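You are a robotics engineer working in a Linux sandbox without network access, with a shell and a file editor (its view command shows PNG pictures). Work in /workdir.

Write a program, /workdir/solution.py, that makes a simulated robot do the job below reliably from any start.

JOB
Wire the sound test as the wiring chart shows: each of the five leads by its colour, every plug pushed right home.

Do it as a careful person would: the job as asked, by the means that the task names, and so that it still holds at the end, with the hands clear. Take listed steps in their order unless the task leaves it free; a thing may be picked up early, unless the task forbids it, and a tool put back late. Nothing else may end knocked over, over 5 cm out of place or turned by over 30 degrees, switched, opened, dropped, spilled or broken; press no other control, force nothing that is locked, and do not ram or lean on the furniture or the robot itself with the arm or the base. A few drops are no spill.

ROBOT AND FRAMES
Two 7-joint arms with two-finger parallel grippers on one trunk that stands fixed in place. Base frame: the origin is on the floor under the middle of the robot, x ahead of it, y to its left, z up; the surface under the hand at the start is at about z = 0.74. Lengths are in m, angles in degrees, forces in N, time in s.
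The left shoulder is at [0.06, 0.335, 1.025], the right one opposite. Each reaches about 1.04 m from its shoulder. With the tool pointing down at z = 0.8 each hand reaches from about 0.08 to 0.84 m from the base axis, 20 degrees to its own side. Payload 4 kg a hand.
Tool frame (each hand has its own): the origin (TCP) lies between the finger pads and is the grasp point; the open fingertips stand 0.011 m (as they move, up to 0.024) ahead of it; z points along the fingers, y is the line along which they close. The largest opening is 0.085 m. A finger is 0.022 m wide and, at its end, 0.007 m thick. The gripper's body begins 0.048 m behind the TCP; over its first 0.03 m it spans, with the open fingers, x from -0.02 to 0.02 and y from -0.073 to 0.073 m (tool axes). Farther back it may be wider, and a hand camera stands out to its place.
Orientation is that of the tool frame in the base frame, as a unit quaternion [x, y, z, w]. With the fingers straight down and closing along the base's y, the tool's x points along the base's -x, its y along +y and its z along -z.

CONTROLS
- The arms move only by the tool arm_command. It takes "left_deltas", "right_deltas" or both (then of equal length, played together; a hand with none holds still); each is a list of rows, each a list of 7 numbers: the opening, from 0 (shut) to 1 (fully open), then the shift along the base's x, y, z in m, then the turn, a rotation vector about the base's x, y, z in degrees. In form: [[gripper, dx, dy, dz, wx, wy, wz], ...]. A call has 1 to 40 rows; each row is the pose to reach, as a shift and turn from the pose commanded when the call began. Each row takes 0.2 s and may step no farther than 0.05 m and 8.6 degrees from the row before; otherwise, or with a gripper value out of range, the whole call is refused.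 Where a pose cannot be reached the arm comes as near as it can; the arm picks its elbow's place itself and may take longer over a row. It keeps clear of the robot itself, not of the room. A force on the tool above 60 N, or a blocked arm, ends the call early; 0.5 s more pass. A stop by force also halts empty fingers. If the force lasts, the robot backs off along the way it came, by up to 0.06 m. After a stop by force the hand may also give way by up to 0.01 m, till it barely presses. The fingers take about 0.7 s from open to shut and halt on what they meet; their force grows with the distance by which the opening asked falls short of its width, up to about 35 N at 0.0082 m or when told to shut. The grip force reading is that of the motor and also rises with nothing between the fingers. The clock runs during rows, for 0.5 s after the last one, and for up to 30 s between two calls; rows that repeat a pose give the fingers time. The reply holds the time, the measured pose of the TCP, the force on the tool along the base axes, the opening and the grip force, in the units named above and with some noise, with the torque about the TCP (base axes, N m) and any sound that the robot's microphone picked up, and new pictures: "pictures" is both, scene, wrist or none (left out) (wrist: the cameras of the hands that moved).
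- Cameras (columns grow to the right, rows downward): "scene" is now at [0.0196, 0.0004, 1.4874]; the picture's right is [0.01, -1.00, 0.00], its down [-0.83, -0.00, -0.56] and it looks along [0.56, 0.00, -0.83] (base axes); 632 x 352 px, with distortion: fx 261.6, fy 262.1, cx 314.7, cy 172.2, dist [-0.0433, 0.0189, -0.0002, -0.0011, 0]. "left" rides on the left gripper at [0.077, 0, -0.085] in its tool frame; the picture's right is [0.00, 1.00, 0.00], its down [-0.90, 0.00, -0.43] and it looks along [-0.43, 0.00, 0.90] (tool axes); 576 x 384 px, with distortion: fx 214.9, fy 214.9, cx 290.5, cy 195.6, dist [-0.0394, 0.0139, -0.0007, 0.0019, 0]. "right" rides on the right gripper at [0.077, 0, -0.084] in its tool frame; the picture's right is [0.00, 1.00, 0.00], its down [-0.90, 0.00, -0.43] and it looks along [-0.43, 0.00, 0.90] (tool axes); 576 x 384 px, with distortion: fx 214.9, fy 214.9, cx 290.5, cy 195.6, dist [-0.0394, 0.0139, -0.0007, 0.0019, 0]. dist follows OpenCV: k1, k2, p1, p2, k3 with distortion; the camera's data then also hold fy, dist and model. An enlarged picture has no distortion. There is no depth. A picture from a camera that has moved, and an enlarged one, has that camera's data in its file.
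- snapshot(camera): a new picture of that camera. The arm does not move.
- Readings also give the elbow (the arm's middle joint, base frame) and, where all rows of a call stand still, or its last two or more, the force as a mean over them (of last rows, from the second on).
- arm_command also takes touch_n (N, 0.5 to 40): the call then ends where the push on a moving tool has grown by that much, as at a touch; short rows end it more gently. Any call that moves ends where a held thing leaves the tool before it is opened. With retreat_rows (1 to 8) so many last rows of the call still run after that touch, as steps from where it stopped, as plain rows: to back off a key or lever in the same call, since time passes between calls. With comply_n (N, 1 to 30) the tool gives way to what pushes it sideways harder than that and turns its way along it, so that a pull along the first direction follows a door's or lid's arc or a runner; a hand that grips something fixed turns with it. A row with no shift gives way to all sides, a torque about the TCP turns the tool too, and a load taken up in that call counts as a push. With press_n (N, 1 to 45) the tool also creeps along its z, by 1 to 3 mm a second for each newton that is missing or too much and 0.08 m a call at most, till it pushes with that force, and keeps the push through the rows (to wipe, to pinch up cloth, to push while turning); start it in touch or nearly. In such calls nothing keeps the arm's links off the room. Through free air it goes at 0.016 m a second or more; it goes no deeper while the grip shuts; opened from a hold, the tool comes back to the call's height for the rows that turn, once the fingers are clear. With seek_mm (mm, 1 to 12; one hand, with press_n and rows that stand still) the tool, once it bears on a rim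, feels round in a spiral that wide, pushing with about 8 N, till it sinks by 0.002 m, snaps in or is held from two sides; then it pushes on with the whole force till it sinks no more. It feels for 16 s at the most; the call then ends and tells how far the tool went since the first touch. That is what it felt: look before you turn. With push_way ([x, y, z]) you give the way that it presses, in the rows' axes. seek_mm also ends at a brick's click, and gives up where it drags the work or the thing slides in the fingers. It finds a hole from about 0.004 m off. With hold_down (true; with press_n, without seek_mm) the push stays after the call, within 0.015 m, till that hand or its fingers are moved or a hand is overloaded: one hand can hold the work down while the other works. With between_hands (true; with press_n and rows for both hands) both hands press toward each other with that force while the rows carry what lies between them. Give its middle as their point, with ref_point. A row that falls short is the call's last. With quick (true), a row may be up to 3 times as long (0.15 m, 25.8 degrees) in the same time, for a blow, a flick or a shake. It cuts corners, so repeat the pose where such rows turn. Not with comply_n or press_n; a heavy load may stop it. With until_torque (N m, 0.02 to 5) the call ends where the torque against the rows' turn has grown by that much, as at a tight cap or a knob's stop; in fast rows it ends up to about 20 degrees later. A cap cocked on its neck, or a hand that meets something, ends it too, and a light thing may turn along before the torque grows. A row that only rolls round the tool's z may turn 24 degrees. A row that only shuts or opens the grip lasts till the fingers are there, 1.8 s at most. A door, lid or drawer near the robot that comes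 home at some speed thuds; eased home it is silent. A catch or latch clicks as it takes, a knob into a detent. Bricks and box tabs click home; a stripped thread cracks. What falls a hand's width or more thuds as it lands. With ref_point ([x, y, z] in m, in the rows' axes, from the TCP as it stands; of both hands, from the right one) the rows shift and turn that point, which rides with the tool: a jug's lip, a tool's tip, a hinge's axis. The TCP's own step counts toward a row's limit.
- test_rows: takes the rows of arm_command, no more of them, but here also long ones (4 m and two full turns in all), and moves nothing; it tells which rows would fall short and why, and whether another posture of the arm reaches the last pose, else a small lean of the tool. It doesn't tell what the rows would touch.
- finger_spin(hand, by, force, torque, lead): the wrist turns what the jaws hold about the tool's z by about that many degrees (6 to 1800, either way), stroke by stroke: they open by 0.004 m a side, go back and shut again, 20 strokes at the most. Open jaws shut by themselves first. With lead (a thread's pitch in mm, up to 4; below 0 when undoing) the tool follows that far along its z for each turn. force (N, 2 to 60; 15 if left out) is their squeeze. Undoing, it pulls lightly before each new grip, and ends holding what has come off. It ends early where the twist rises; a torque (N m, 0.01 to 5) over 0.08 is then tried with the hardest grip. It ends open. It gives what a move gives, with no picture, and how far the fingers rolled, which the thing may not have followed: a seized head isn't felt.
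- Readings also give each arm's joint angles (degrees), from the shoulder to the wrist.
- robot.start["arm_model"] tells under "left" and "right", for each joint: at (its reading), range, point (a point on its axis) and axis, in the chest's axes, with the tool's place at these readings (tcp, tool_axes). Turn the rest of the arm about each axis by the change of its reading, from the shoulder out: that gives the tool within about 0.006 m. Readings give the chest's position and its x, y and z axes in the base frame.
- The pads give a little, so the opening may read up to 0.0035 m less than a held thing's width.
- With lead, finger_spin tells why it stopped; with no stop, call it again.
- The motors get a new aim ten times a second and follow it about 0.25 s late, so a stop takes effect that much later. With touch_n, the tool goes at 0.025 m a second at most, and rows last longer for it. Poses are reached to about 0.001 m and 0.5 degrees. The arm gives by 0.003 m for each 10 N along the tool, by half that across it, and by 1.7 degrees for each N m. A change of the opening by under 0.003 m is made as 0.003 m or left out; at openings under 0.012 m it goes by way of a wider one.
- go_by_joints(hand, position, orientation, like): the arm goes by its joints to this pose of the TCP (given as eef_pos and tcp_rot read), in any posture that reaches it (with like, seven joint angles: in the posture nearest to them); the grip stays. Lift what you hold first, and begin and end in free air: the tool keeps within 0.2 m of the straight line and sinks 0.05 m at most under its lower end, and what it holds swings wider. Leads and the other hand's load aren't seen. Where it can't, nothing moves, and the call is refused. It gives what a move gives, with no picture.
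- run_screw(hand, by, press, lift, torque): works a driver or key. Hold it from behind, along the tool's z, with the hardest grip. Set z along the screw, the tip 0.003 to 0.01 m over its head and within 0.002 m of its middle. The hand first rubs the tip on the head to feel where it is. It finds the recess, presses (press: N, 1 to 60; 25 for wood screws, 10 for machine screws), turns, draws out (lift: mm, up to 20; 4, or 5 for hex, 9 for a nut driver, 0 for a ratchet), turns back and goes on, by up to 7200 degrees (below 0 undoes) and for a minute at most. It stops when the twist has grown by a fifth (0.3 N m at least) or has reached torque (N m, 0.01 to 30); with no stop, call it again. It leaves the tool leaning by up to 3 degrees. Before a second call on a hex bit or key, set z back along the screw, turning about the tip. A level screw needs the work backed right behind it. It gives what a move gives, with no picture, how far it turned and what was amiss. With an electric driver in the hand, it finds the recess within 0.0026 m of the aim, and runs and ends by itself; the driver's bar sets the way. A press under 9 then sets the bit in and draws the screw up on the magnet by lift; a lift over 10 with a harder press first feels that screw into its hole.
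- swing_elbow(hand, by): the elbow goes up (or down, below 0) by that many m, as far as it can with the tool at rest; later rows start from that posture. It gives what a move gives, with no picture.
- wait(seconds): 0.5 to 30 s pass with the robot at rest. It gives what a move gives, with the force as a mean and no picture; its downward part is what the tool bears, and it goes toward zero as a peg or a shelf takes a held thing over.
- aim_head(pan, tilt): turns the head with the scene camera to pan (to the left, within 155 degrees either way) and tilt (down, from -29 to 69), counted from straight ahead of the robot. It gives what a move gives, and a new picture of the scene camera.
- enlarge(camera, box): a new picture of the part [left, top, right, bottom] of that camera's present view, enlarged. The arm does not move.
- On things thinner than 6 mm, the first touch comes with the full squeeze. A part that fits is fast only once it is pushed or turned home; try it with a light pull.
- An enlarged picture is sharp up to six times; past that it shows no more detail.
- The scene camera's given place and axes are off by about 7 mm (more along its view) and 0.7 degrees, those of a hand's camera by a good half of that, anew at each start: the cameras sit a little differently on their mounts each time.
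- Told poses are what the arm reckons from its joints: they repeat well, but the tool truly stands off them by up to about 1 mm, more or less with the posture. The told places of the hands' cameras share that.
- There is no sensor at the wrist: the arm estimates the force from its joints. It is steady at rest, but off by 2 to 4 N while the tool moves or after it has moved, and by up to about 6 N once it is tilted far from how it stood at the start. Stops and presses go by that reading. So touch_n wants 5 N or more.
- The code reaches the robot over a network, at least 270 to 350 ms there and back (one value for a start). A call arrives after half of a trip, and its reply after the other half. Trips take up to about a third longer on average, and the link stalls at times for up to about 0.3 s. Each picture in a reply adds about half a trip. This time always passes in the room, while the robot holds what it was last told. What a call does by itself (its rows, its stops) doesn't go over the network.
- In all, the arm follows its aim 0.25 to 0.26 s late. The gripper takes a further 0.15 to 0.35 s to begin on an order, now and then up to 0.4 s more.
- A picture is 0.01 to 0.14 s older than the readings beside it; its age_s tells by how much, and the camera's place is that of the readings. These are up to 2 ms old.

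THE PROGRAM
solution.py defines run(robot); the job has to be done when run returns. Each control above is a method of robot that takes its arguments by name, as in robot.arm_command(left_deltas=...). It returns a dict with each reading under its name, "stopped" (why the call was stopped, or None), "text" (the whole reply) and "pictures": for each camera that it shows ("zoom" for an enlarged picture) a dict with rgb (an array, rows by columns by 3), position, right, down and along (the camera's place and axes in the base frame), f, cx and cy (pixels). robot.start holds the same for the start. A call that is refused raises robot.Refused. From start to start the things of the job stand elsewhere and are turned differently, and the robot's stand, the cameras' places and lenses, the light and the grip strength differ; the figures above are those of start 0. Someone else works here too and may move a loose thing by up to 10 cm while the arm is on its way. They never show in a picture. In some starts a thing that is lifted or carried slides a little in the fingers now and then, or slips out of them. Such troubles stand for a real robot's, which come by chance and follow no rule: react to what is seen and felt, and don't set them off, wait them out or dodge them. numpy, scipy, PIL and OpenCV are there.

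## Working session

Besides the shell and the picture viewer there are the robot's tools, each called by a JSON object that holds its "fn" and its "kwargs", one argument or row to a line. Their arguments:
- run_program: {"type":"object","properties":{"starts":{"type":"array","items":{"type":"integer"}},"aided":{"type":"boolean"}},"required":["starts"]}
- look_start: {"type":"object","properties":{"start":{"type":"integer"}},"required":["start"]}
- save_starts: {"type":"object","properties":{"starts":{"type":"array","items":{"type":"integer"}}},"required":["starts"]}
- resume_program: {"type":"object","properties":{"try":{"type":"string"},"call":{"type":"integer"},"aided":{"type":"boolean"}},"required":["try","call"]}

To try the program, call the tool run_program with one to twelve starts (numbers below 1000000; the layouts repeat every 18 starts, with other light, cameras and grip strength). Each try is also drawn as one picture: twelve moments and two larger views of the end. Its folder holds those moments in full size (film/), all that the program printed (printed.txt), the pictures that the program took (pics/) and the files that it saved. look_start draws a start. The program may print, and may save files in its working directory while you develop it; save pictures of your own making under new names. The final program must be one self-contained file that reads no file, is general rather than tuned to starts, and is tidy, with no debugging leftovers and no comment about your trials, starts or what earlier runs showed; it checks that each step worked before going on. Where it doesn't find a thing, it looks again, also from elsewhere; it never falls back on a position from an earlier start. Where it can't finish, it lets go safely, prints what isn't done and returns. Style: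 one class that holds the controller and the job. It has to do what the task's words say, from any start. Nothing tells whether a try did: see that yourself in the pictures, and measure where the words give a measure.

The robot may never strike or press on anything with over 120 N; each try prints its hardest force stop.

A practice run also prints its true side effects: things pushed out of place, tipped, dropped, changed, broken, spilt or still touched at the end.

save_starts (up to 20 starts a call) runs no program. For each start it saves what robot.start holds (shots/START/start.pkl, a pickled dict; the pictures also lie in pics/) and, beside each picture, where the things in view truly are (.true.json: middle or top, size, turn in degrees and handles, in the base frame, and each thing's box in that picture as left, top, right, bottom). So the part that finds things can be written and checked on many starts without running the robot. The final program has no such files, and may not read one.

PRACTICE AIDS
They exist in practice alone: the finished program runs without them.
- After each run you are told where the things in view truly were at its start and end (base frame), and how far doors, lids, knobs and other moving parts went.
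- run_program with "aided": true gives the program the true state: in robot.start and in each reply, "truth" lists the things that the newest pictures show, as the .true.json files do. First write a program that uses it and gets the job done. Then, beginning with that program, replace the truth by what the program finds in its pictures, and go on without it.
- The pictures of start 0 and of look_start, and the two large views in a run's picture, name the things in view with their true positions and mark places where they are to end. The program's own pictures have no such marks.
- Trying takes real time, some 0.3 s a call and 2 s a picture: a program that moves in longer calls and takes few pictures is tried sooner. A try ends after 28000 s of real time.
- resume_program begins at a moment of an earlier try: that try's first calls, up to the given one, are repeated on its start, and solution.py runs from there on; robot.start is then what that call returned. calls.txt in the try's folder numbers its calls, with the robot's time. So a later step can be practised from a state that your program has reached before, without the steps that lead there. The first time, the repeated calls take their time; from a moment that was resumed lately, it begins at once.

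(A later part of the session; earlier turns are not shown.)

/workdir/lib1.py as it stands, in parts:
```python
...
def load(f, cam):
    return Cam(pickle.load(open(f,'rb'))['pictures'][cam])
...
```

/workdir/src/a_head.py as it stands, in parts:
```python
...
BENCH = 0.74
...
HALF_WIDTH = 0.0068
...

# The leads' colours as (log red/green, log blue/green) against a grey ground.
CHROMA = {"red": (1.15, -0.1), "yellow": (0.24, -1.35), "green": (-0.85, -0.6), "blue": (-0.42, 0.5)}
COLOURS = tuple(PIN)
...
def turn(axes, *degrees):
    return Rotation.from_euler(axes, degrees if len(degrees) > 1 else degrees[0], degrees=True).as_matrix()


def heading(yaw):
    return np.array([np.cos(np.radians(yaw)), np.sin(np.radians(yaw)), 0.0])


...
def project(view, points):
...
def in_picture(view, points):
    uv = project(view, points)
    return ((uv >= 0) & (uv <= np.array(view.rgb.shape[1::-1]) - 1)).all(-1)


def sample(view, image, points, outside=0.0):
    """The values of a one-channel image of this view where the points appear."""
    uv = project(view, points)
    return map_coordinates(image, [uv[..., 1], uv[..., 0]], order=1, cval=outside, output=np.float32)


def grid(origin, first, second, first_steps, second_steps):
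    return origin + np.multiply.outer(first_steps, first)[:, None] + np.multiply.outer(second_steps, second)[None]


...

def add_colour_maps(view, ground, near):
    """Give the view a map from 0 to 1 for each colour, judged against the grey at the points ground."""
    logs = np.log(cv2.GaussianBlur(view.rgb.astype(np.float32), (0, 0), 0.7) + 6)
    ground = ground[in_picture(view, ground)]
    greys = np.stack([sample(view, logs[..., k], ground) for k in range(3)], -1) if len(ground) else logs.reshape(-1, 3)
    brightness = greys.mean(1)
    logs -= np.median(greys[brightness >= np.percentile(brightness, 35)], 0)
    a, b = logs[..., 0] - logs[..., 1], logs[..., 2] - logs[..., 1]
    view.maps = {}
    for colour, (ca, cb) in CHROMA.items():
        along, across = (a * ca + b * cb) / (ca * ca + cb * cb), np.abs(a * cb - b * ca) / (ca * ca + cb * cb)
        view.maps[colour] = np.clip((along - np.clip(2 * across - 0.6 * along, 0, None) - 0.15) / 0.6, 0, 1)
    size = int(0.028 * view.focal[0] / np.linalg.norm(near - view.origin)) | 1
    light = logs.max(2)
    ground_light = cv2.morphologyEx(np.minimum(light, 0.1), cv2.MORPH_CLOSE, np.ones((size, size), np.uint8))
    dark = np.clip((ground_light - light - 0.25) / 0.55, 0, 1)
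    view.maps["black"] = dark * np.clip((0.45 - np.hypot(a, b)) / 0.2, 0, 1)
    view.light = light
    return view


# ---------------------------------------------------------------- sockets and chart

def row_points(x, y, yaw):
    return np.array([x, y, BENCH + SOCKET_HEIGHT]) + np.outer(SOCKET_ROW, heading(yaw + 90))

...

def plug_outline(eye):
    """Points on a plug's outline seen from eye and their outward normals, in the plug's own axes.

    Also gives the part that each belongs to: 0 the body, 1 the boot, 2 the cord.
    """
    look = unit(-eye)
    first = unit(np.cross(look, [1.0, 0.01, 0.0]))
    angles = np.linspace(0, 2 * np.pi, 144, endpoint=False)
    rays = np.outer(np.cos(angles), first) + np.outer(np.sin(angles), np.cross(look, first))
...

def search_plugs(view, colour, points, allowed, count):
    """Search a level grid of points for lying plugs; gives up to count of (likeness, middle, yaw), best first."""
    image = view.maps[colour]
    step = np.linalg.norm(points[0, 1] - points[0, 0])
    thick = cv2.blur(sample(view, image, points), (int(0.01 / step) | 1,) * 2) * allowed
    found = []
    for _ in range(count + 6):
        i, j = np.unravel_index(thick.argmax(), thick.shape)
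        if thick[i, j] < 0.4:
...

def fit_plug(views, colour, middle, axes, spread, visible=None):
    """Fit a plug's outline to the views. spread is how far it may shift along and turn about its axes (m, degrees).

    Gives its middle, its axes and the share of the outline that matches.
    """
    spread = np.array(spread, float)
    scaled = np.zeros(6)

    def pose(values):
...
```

```bash
cd /workdir && cut -c1-200 runs/007_start0/log.txt | head -60; grep -h stopped runs/007_start*/log.txt | head; grep -h "joint angles" runs/007_start*/log.txt; cat > t_sv.py <<'E'
exec(open('src/a_head.py').read())
import pickle,glob,json,time,sys
np.set_printoptions(precision=1,suppress=True,linewidth=200)
def bench(row,out,left,h=0): return grid(np.array([row[0],row[1],BENCH+h]),-heading(row[2]),heading(row[2]+90),out,left)
def maps(row,views):
    g=bench(row,np.arange(0.04, 0.26, 0.01), np.arange(-0.35, 0.28, 0.01)).reshape(-1,3)
    return [add_colour_maps(v,g,g.mean(0)) for v in views]
def mosaic(ims,cols):
    H=max(i.shape[0] for i in ims);W=max(i.shape[1] for i in ims)
    M=np.zeros(((len(ims)+cols-1)//cols*H,cols*W,3),np.uint8)
    for k,i in enumerate(ims): M[k//cols*H:k//cols*H+i.shape[0],k%cols*W:k%cols*W+i.shape[1]]=i
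    return M
if __name__=='__main__':
    ims=[]
    for d in sys.argv[1:]:
        row,mount,sockets,views=pickle.load(open(d,'rb'))[:4]
        ims+=[views[0].rgb[...,::-1]]+[v.rgb[::-1,::-1,::-1] for v in views[1:]]
        print([ (v.rgb.shape,v.focal[0]) for v in views])
    cv2.imwrite('tmp/m.png',mosaic(ims,3))
E
python3 t_sv.py runs/007_start{0,3,9}/survey.pkl
```

```text
    #1 arm_command {'left_deltas': 8} t=3.4 p[0.3601, 0.3999, 0.9998] F[0.8, -0.4, -1.6] gap 0.0853 
    #2 arm_command {'right_deltas': 9} t=6.6 p[0.3593, -0.4, 0.9998] F[1.7, -1.2, -0.8] gap 0.0853 
    #3 aim_head {'pan': 0, 'tilt': 50} t=8.1 
    #4 enlarge {'camera': 'scene', 'box': [212, 53, 406, 137]} t=None 
    #5 arm_command {'left_deltas': 9, 'pictures': 'wrist'} t=12.2 p[0.5316, 0.1877, 0.8601] F[0.2, 0.3, -1.0] gap 0.0853 
    #6 arm_command {'left_deltas': 4, 'pictures': 'wrist'} t=14.1 p[0.5723, 0.1882, 0.8151] F[0.4, 0.0, -0.7] gap 0.0853 
    #7 arm_command {'left_deltas': 7, 'pictures': 'wrist'} t=16.5 p[0.5416, 0.0848, 0.8295] F[0.3, 0.6, 0.0] gap 0.0853 
    #8 arm_command {'left_deltas': 12, 'pictures': 'wrist'} t=20.0 p[0.5422, 0.1314, 0.8299] F[1.0, -0.3, -0.3] gap 0.0853 
    #9 arm_command {'left_deltas': 8, 'pictures': 'wrist'} t=22.6 p[0.5518, 0.0186, 0.8305] F[-0.3, 0.5, 0.1] gap 0.0853 
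    #10 arm_command {'left_deltas': 12} t=26.7 p[0.4819, 0.3395, 1.0002] F[1.9, -1.8, 0.1] gap 0.0853 
    #11 arm_command {'right_deltas': 10, 'pictures': 'wrist'} t=29.6 p[0.5318, -0.1521, 0.86] F[0.9, -0.9, 1.0] gap 0.0853 
    #12 arm_command {'right_deltas': 4, 'pictures': 'wrist'} t=31.4 p[0.5719, -0.1521, 0.8149] F[0.1, -1.3, -0.4] gap 0.0853 
    #13 arm_command {'right_deltas': 7, 'pictures': 'wrist'} t=33.9 p[0.5421, -0.0489, 0.8301] F[0.9, -2.0, -1.1] gap 0.0853 
    #14 arm_command {'right_deltas': 12, 'pictures': 'wrist'} t=37.3 p[0.5422, -0.0952, 0.8299] F[-0.4, 2.1, 0.1] gap 0.0853 
    #15 arm_command {'right_deltas': 8, 'pictures': 'wrist'} t=39.9 p[0.552, 0.0185, 0.8308] F[0.8, 0.3, 0.4] gap 0.0853 
    #16 arm_command {'right_deltas': 13} t=44.1 p[0.4818, -0.32, 0.9997] F[1.3, 0.6, -0.5] gap 0.0853 
    #17 enlarge {'camera': 'scene', 'box': [222, 142, 403, 201]} t=None 
(np.float64(0.6212565724824313), np.float64(0.028726027799729527), 0.1298001197615406) ['red', 'black', 'black', 'red', 'yellow', 'blue', 'blue', 'green', 'yellow', 'green'] {'scene': array([-0.0051, 
       [ 0.6211,  0.2212,  0.7804],
       [ 0.6213,  0.1463,  0.7803],
       [ 0.6215,  0.0963,  0.7801],
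       [ 0.6216,  0.0463,  0.7801],
       [ 0.6218, -0.0038,  0.7799],
       [ 0.6217, -0.0758,  0.7802],
       [ 0.6217, -0.1258,  0.7801],
       [ 0.6218, -0.1758,  0.7801],
       [ 0.6219, -0.2588,  0.7802]]), 'right': array([[ 0.6202,  0.2706,  0.7795],
       [ 0.6206,  0.2204,  0.7795],
       [ 0.6208,  0.1453,  0.7795],
       [ 0.6205,  0.0959,  0.7797],
       [ 0.6205,  0.0454,  0.7798],
       [ 0.6208, -0.0044,  0.7797],
       [ 0.6213, -0.0762,  0.7794],
       [ 0.6216, -0.1263,  0.7792],
       [ 0.6219, -0.1764,  0.779 ],
       [ 0.6219, -0.2592,  0.7792]])}
    #18 arm_command {'left_deltas': 3} t=46.3 p[0.4715, 0.3454, 0.9998] F[1.2, -1.1, 0.0] gap 0.0853 
    #19 arm_command {'right_deltas': 3} t=47.8 p[0.4718, -0.314, 0.9999] F[1.3, -0.3, -0.4] gap 0.0853 
    #20 enlarge {'camera': 'scene', 'box': [200, 174, 440, 247]} t=None 
    #21 enlarge {'camera': 'left', 'box': [127, 62, 414, 245]} t=None 
    #22 enlarge {'camera': 'right', 'box': [120, 66, 446, 259]} t=None 
t: 47.8
left_eef_pos: [0.4715, 0.3455, 0.9998]
left_tcp_rot: [0.001, 0.959, -0.282, 0.003]
left_force: [1.0, -1.1, -0.3]
left_mean force: [0.95, -1.11, -0.18]
left_ft_torque: [-0.06, 0.2, -0.11]
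left_finger_gap: 0.0853
left_grasp_force: 0.0
left_joint angles: [-66.4, 54.4, -87.2, 92.6, 23.5, 73.7, 161.7]
left_elbow: [0.1851, 0.6449, 1.2752]
right_eef_pos: [0.4718, -0.314, 0.9999]
right_tcp_rot: [0.002, 0.959, 0.283, 0.001]
right_force: [1.3, -0.3, -0.4]
right_mean force: [1.25, -0.09, -0.33]
right_ft_torque: [0.17, -0.01, 0.11]
right_finger_gap: 0.0853
right_grasp_force: 0.1
right_joint angles: [-63.8, 51.7, -85.2, 94.6, 20.9, 70.0, 160.3]
right_elbow: [0.1941, -0.627, 1.2911]
left_joint angles: [-66.4, 54.4, -87.2, 92.6, 23.5, 73.7, 161.7]
right_joint angles: [-63.8, 51.7, -85.2, 94.6, 20.9, 70.0, 160.3]
left_joint angles: [-80.9, 41.7, -88.4, 110.6, 10.0, 64.6, 170.6]
right_joint angles: [-82.8, 42.8, -87.1, 108.6, 10.3, 67.2, 173.6]
left_joint angles: [-66.0, 51.8, -83.1, 92.1, 19.6, 72.9, 165.7]
right_joint angles: [-63.6, 52.0, -85.7, 94.3, 21.5, 70.5, 159.7]
[((351, 632, 3), np.float64(680.8)), ((384, 576, 3), np.float64(420.8)), ((384, 576, 3), np.float64(370.2))]
[((351, 632, 3), np.float64(619.6)), ((384, 576, 3), np.float64(449.2)), ((384, 576, 3), np.float64(352.3))]
[((351, 632, 3), np.float64(672.8)), ((384, 576, 3), np.float64(406.5)), ((384, 576, 3), np.float64(362.1))]
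```

View /workdir/tmp/m.png

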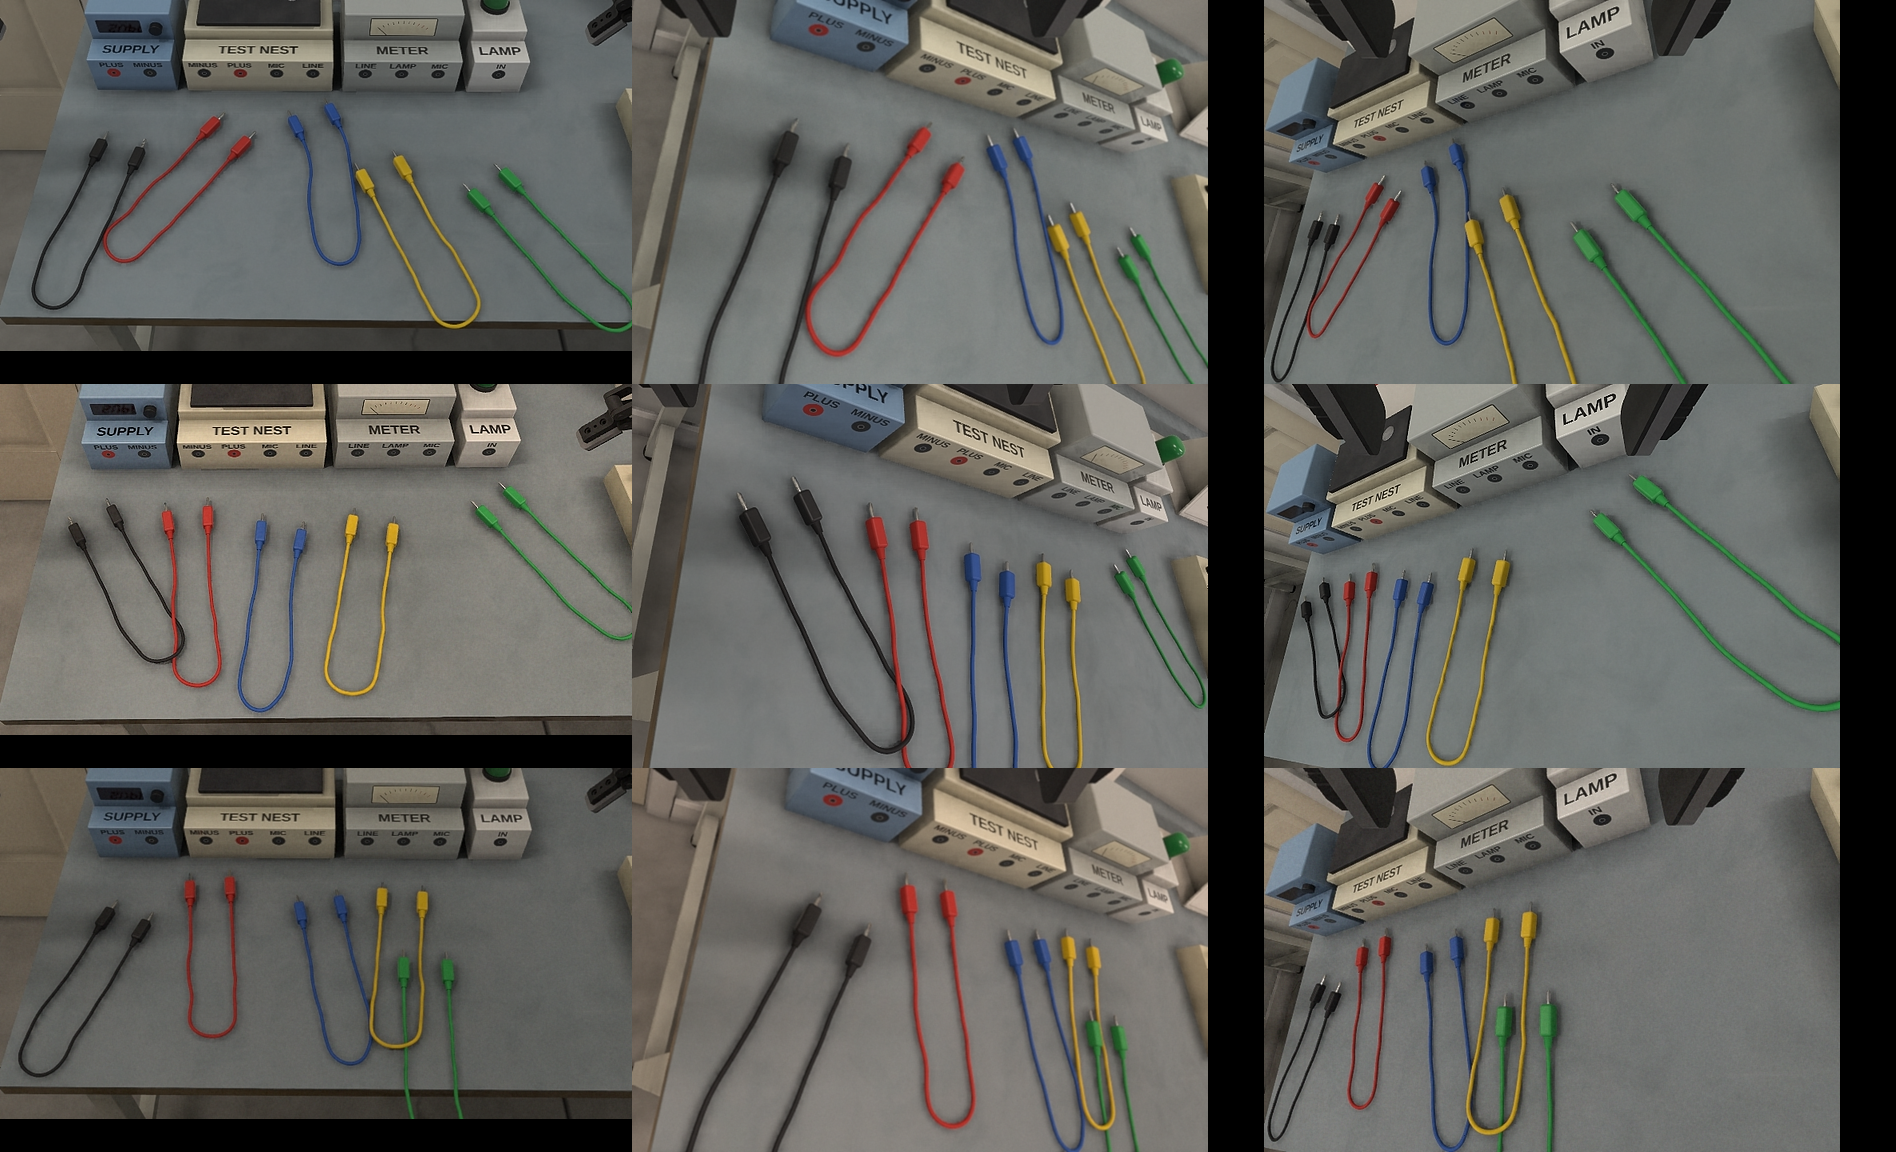

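```bash
cd /workdir && cat > t_reg.py <<'E'
exec(open('t_sv.py').read().split("if __name__")[0])
ims=[]
for d in sys.argv[1:]:
    row,mount,sockets,views=pickle.load(open(d,'rb'))[:4]; views=maps(row,views)
    pts=bench(row,np.arange(0.0,.27,.0007),np.arange(.33,-.40,-.0007),0.002)
    ims.append(np.uint8(255*np.stack([np.max([sample(v,v.maps[c],pts) for c in COLOURS],0) for v in views],-1)))
cv2.imwrite('tmp/m.png',np.vstack(ims))
E
python3 t_reg.py runs/007_start{0,3,9}/survey.pkl
```

```text
(no output)
```

View /workdir/tmp/m.png

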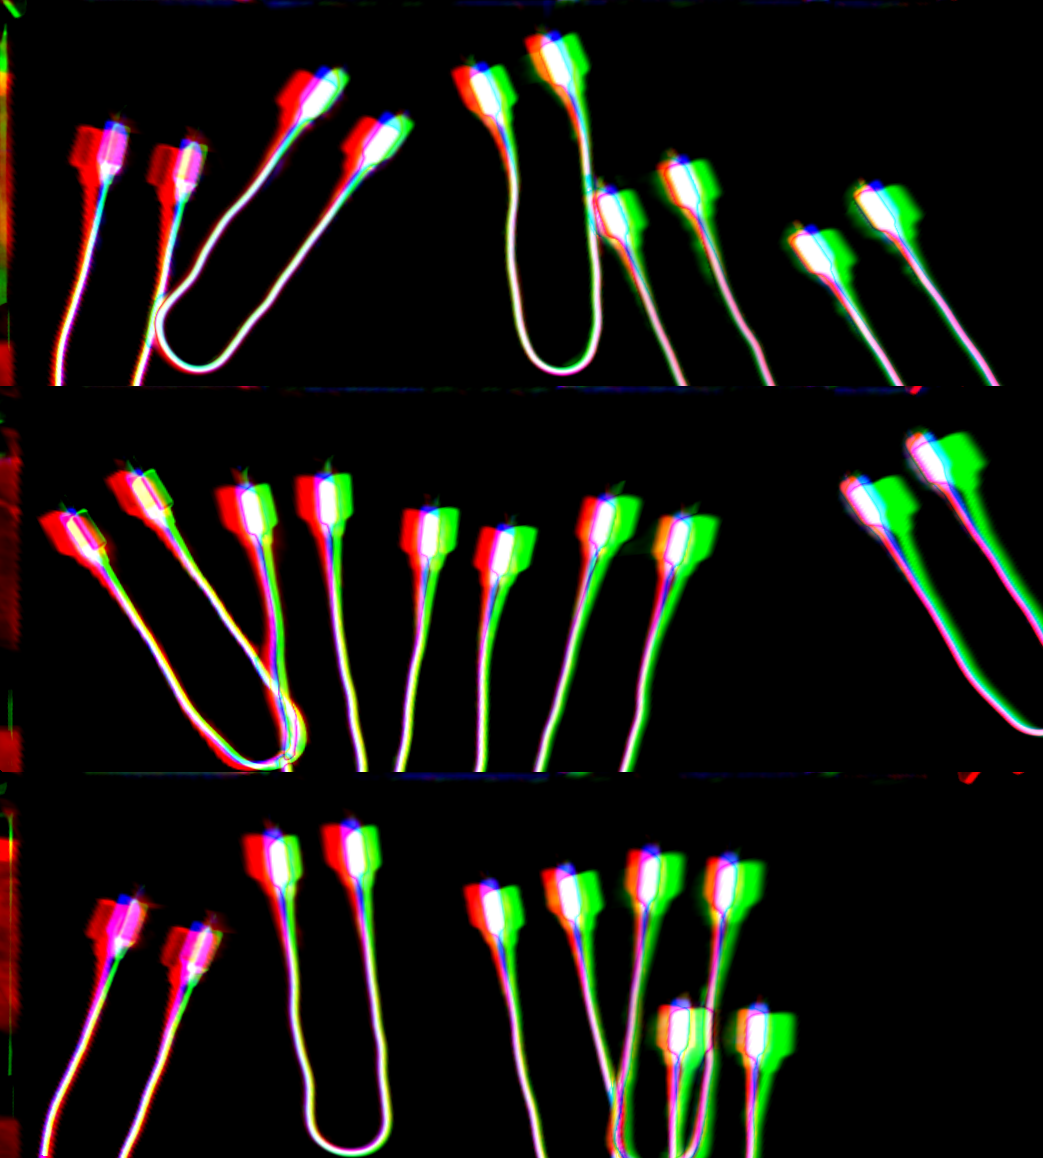

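```bash
cd /workdir && python3 - <<'E'
s=open('src/a_head.py').read()
s=s.replace('''def add_colour_maps(view, ground, near):''','''def add_colour_maps(view, ground):''')
s=s.replace('''    ground = ground[in_picture(view, ground)]
''','''    ground = ground.reshape(-1, 3)
    size = int(0.03 * view.focal[0] / ((ground - view.origin) @ view.axes[2]).min()) | 1
    ground = ground[in_picture(view, ground)]
''')
s=s.replace('''    size = int(0.028 * view.focal[0] / np.linalg.norm(near - view.origin)) | 1
''','')
a=s.index('def search_plugs'); b=s.index('def fit_plug')
s=s[:a]+s[b:]
s=s.replace('''

# ---------------------------------------------------------------- sockets and chart
''','''

def filled(views, points):
    """For each colour, from 0 to 1, how surely three views show it at the points; in one, another may hide it."""
    shown = np.array([[sample(view, view.maps[colour], points, 1.0) for colour in COLOURS] for view in views])
    return np.minimum(np.median(shown, 0), shown.max(1).min(0)) * (sum(in_picture(v, points) for v in views) > 1)


def carve(views, layers):
    """The points of the layers that leads fill, and the index of the colour of each."""
    anything = [np.max(list(view.maps.values()), 0) for view in views]
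    kept = []
    for points in layers:
        points = points.reshape(-1, 3)
        for view, image in zip(views, anything):
            points = points[sample(view, image, points, 1.0) > 0.3]
        kept.append(points)
    points = np.vstack(kept)
    shares = filled(views, points)
    sure = shares.max(0) > 0.3
    return points[sure], shares.argmax(0)[sure]


# ---------------------------------------------------------------- sockets and chart
''')
s=s.replace('''def plug_outline(eye):''','''def search_plugs(image, points, count):
    """Search one colour's image of a level grid of points for plugs; gives up to count of (likeness, middle, yaw)."""
    to_index = np.linalg.pinv(np.array([points[1, 0] - points[0, 0], points[0, 1] - points[0, 0]]))
    marks = []
    for along, across, weight in PLUG_PATTERN:
        marks += [(x, y, weight / (len(along) * len(across))) for x in along for y in across]
    marks = np.array(marks)
    yaws = np.arange(-180, 180, 4)
    offsets = np.array([np.c_[marks[:, :2], np.zeros(len(marks))] @ turn("z", yaw).T @ to_index for yaw in yaws])
    shifts = np.mgrid[-8:9, -8:9].reshape(2, -1).T
    thick = cv2.blur(image, (9, 9))
    found = []
    for _ in range(count + 4):
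        peak = np.unravel_index(thick.argmax(), thick.shape)
        if thick[peak] < 0.45:
            break
        cells = np.clip(peak + shifts, 0, np.array(image.shape) - 1)
        at = cells[:, None, None] + offsets
        likeness = map_coordinates(image, [at[..., 0], at[..., 1]], order=1) @ marks[:, 2]
        cell, yaw = np.unravel_index(likeness.argmax(), likeness.shape)
        found.append((float(likeness.max()), points[tuple(cells[cell])], float(yaws[yaw])))
        local = (points - found[-1][1]) @ turn("z", yaws[yaw])
        thick[(np.abs(local[..., 0] + 0.003) < 0.024) & (np.abs(local[..., 1]) < 0.009)] = 0
        thick[np.linalg.norm(points - points[peak], axis=2) < 0.005] = 0
    kept = []
    for plug in sorted(found, key=lambda p: -p[0]):
        if plug[0] > 0.45 and all(np.linalg.norm(plug[1] - other[1]) > 0.013 for other in kept):
            kept.append(plug)
    return kept[:count]


def plug_outline(eye):''')
s=s.replace('''
# The leads' colours''','''
# A plug from above, as (places along it, places across it, weight): what it fills counts for it, the rest against.
PLUG_PATTERN = (((-0.012, -0.006, 0, 0.006, 0.012), (-0.0048, 0.0048), 0.6),
                ((-0.012, -0.006, 0, 0.006, 0.013), (0,), 0.15),
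                ((-0.018, -0.022, -0.026, -0.031, -0.036), (0,), 0.25),
                ((-0.012, -0.004, 0.004, 0.012), (-0.01, 0.01), -0.3),
                ((0.019,), (-0.005, 0.005), -0.15),
                ((-0.02, -0.026), (-0.0075, 0.0075), -0.15))

# The leads' colours''')
open('src/a_head.py','w').write(s)
s=open('t_sv.py').read().replace("add_colour_maps(v,g,g.mean(0))","add_colour_maps(v,g)"); open('t_sv.py','w').write(s)
E
cat > t_cloud.py <<'E'
exec(open('t_sv.py').read().split("if __name__")[0])
COL={'red':(0,0,255),'black':(160,160,160),'yellow':(0,255,255),'blue':(255,80,0),'green':(0,200,0)}
ims=[]
for d in sys.argv[1:]:
    t0=time.time()
    row,mount,sockets,views=pickle.load(open(d,'rb'))[:4]; views=maps(row,views)
    pts=bench(row,np.arange(0.008,.27,.001),np.arange(-.40,.33,.001),HALF_WIDTH)
    F=filled(views,pts); t1=time.time()
    found={c:search_plugs(F[k],pts,3) for k,c in enumerate(COLOURS)}; t2=time.time()
    P,C=carve(views,(bench(row,np.arange(0.008,.27,.002),np.arange(-.40,.33,.0015),h) for h in np.arange(.002,.066,.002)))
    print(d,len(P),np.round([t1-t0,t2-t1,time.time()-t2],1),{c:[round(p[0],2) for p in f] for c,f in found.items()})
    im=np.zeros((360,740,3),np.uint8)
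    px=lambda p:(int((row[1]+.33-p[1])*1000),int((row[0]-p[0])*1000))
    for p,c in zip(P,C):
        h=p[2]-BENCH; cv2.circle(im,px(p),1,tuple(np.array(COL[COLOURS[c]])*min(1,.45+h/.06)),-1)
        if row[0]-p[0]<.16: im[int(355-h*1000)-1:int(355-h*1000)+1,px(p)[0]]=COL[COLOURS[c]]
    for c,f in found.items():
        for l,m,y in f: cv2.arrowedLine(im,px(m),px(m+.03*heading(y)),(255,255,255),1)
    ims.append(im)
cv2.imwrite('tmp/m.png',mosaic(ims,2))
E
python3 t_cloud.py runs/007_start{0,3,9}/survey.pkl
```

```text
runs/007_start0/survey.pkl 20725 [0.3 0.7 0.2] {'red': [0.93, 0.91, 0.57], 'black': [0.89, 0.77], 'yellow': [0.89, 0.86, 0.56], 'blue': [0.93, 0.91, 0.61], 'green': [0.91, 0.86, 0.57]}Traceback (most recent call last):
  File "/workdir/t_cloud.py", line 15, in <module>
    h=p[2]-BENCH; cv2.circle(im,px(p),1,tuple(np.array(COL[COLOURS[c]])*min(1,.45+h/.06)),-1)
                  ~~~~~~~~~~^^^^^^^^^^^^^^^^^^^^^^^^^^^^^^^^^^^^^^^^^^^^^^^^^^^^^^^^^^^^^^^^^
cv2.error: OpenCV(4.12.0) :-1: error: (-5:Bad argument) in function 'circle'
> Overload resolution failed:
>  - Scalar value for argument 'color' is not numeric
>  - Scalar value for argument 'color' is not numeric
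```

View /workdir/tmp/m.png

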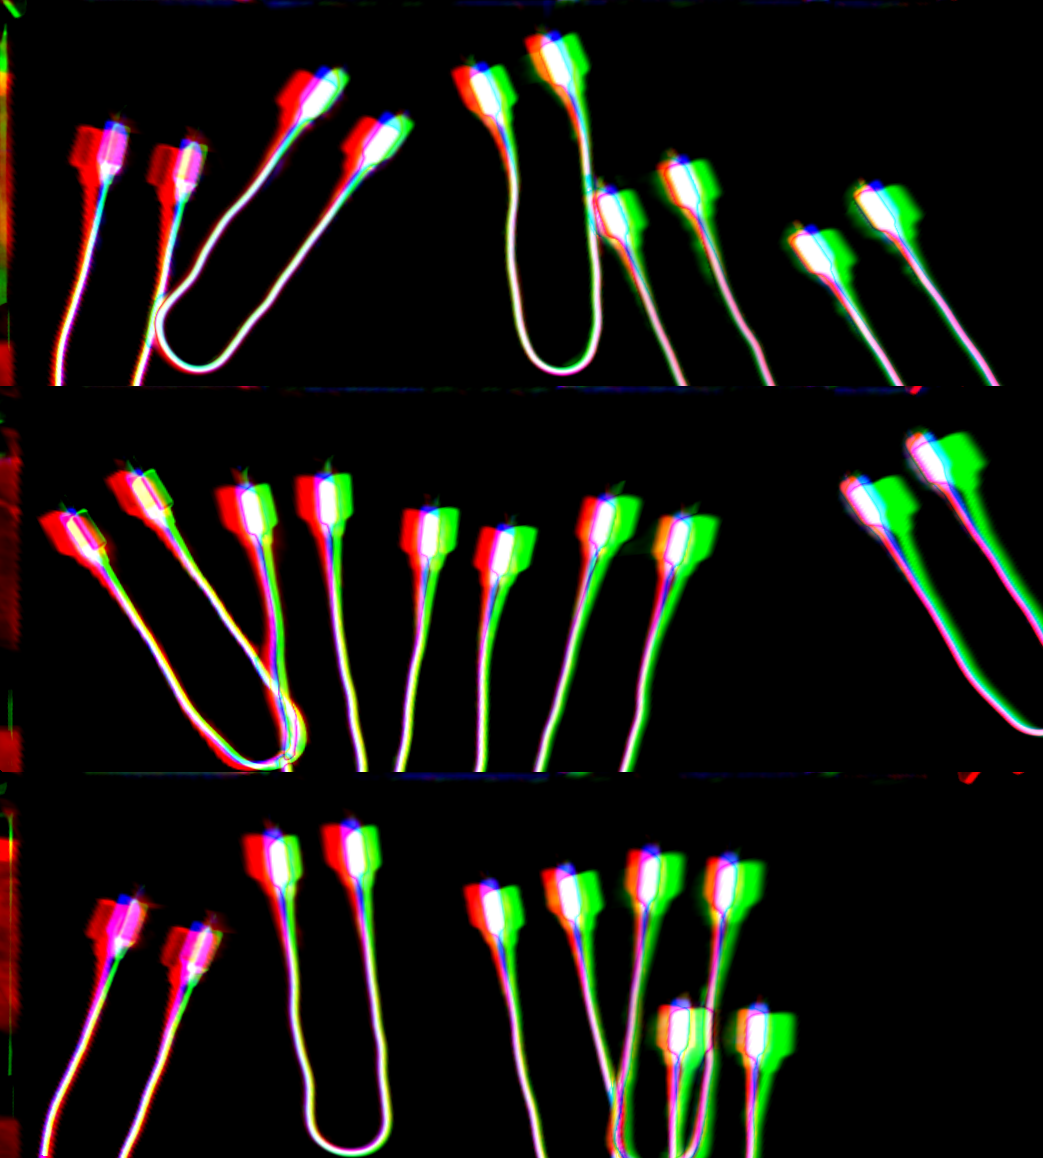

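```bash
cd /workdir && sed -i 's/tuple(np.array(COL\[COLOURS\[c\]\])\*min(1,.45+h\/.06))/(np.array(COL[COLOURS[c]],float)*min(1,.45+h\/.06)).tolist()/' t_cloud.py && python3 t_cloud.py runs/007_start{0,3,9}/survey.pkl
```

```text
runs/007_start0/survey.pkl 20725 [0.3 0.7 0.2] {'red': [0.93, 0.91, 0.57], 'black': [0.89, 0.77], 'yellow': [0.89, 0.86, 0.56], 'blue': [0.93, 0.91, 0.61], 'green': [0.91, 0.86, 0.57]}
runs/007_start3/survey.pkl 23026 [0.2 0.7 0.2] {'red': [0.91, 0.9, 0.6], 'black': [0.74, 0.66], 'yellow': [0.89, 0.89, 0.58], 'blue': [0.92, 0.91, 0.6], 'green': [0.89, 0.89, 0.47]}
runs/007_start9/survey.pkl 23432 [0.2 0.6 0.2] {'red': [0.87, 0.86, 0.58], 'black': [0.83, 0.76], 'yellow': [0.89, 0.89, 0.57], 'blue': [0.92, 0.9, 0.57], 'green': [0.92, 0.87, 0.58]}
```

View /workdir/tmp/m.png

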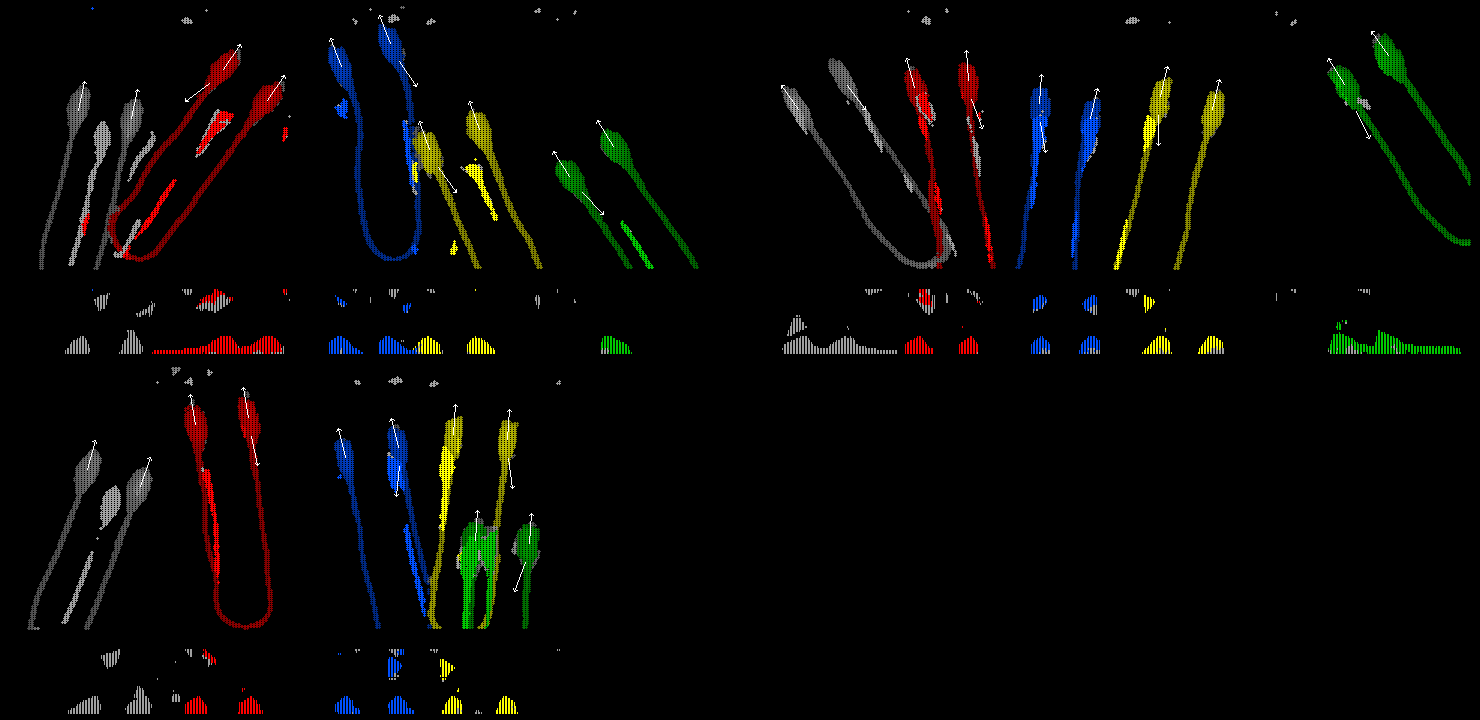

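```bash
cd /workdir && cat > t_blk.py <<'E'
exec(open('t_sv.py').read().split("if __name__")[0])
ims=[]
for d in sys.argv[1:]:
    row,mount,sockets,views=pickle.load(open(d,'rb'))[:4]; views=maps(row,views)
    pts=bench(row,np.arange(0.03,.19,.0007),np.arange(.32,.12,-.0007),HALF_WIDTH)
    for v in views:
        ims.append(np.uint8(np.stack([sample(v,v.rgb[...,k],pts) for k in (2,1,0)],-1)))
        ims.append(np.uint8(255*np.stack([sample(v,v.maps['black'],pts)]*3,-1)))
cv2.imwrite('tmp/m.png',mosaic(ims,6))
E
python3 t_blk.py runs/007_start{0,3,9}/survey.pkl
```

```text
(no output)
```

View /workdir/tmp/m.png

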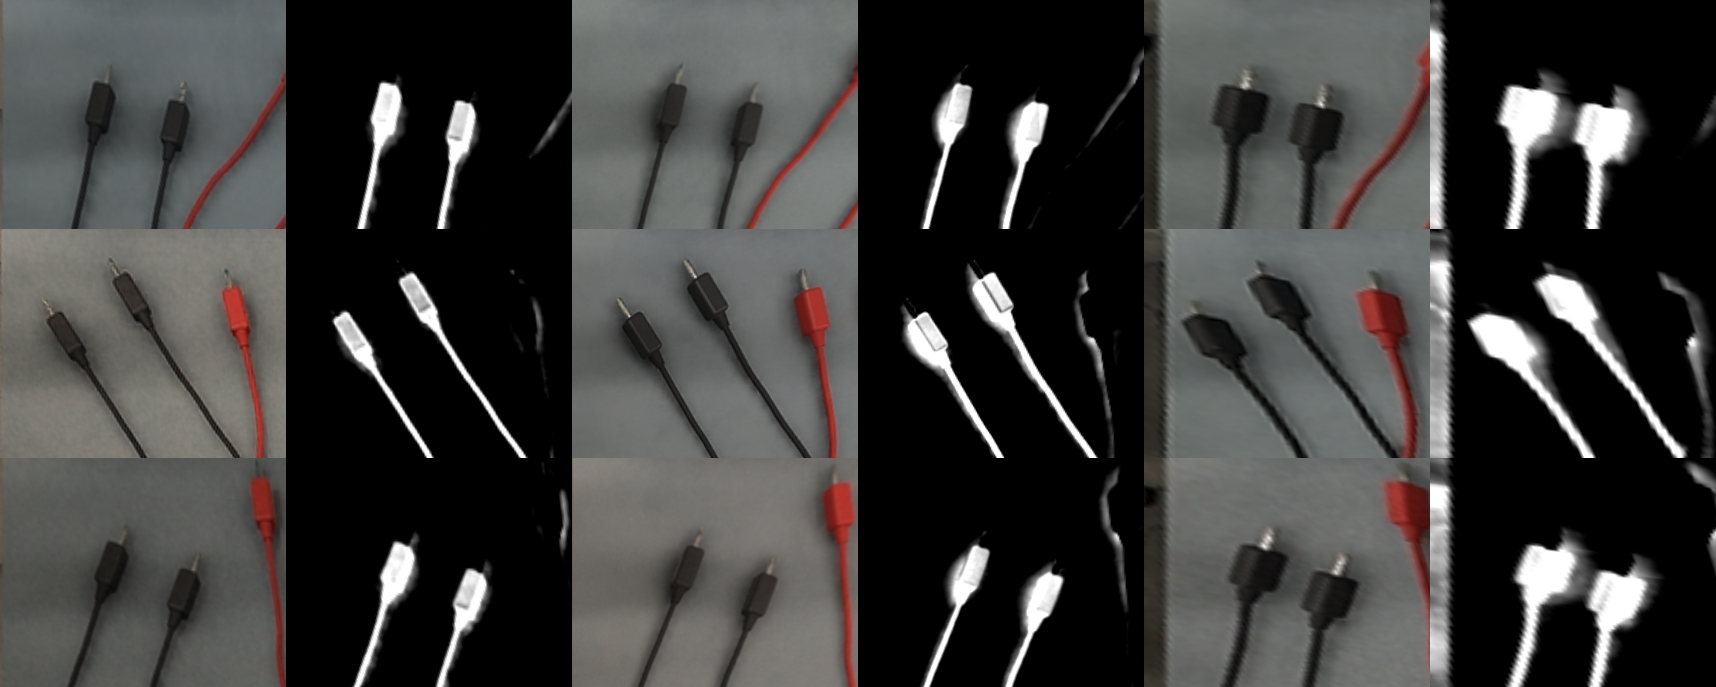

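```bash
cd /workdir && python3 - <<'E'
s=open('src/a_head.py').read()
a=s.index('PLUG_PATTERN ='); b=s.index("\n# The leads' colours")
s=s[:a]+'''PLUG_PATTERN = (((-0.012, -0.006, 0, 0.006, 0.012), (-0.0048, 0.0048), 0.6),
                ((-0.012, -0.006, 0, 0.006, 0.013), (0,), 0.15),
                ((-0.018, -0.022, -0.026, -0.031, -0.036), (0,), 0.25),
                ((-0.012, -0.004, 0.004, 0.012), (-0.01, 0.01), -0.25),
                ((0.0195,), (-0.005, 0.005), -0.1),
                ((0.021, 0.026, 0.031), (-0.002, 0.002), -0.3),
                ((-0.021, -0.027), (-0.0075, 0.0075), -0.15))
'''+s[b:]
s=s.replace("dark = np.clip((ground_light - light - 0.25) / 0.55, 0, 1)","dark = np.clip((ground_light - light - 0.3) / 0.4, 0, 1)")
a=s.index('    shares = filled(views, points)'); b=s.index("\n\n# ---------------------------------------------------------------- sockets and chart")
s=s[:a]+'''    shares = filled(views, points)
    sure = shares.max(0) > 0.3
    points, colours = points[sure], shares.argmax(0)[sure]
    # Lines of sight to different cords also cross in thin air: a raised point counts only if a view needs it.
    needed = points[:, 2] < BENCH + 0.02
    for view in views:
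        inside = in_picture(view, points)
        u, v = project(view, points[inside]).round().astype(int).T
        lowest = np.full(view.rgb.shape[:2], np.inf, np.float32)
        np.minimum.at(lowest, (v, u), points[inside, 2])
        needed[inside] |= cv2.erode(lowest, np.ones((5, 5), np.uint8))[v, u] > points[inside, 2] - 0.016
    return points[needed], colours[needed]
'''+s[b:]
s=s.replace("sample(view, image, points, 1.0) > 0.3]","sample(view, image, points, 1.0) > 0.4]").replace("shares.max(0) > 0.3","shares.max(0) > 0.4")
open('src/a_head.py','w').write(s)
E
sed -i 's/np.arange(.002,.066,.002)/np.arange(.002,.058,.002)/' t_cloud.py; python3 t_cloud.py runs/007_start{0,3,9}/survey.pkl
```

```text
runs/007_start0/survey.pkl 15906 [0.3 0.8 0.1] {'red': [0.93, 0.92, 0.57], 'black': [0.97, 0.96], 'yellow': [0.9, 0.87, 0.58], 'blue': [0.95, 0.93, 0.61], 'green': [0.92, 0.87, 0.59]}
runs/007_start3/survey.pkl 17525 [0.2 0.9 0.2] {'red': [0.93, 0.91, 0.61], 'black': [0.85, 0.84, 0.64], 'yellow': [0.91, 0.91, 0.6], 'blue': [0.93, 0.92, 0.6], 'green': [0.92, 0.91, 0.48]}
runs/007_start9/survey.pkl 16285 [0.2 0.9 0.2] {'red': [0.89, 0.87, 0.6], 'black': [0.91, 0.9, 0.57], 'yellow': [0.91, 0.9, 0.58], 'blue': [0.94, 0.93, 0.58], 'green': [0.93, 0.89, 0.59]}
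```

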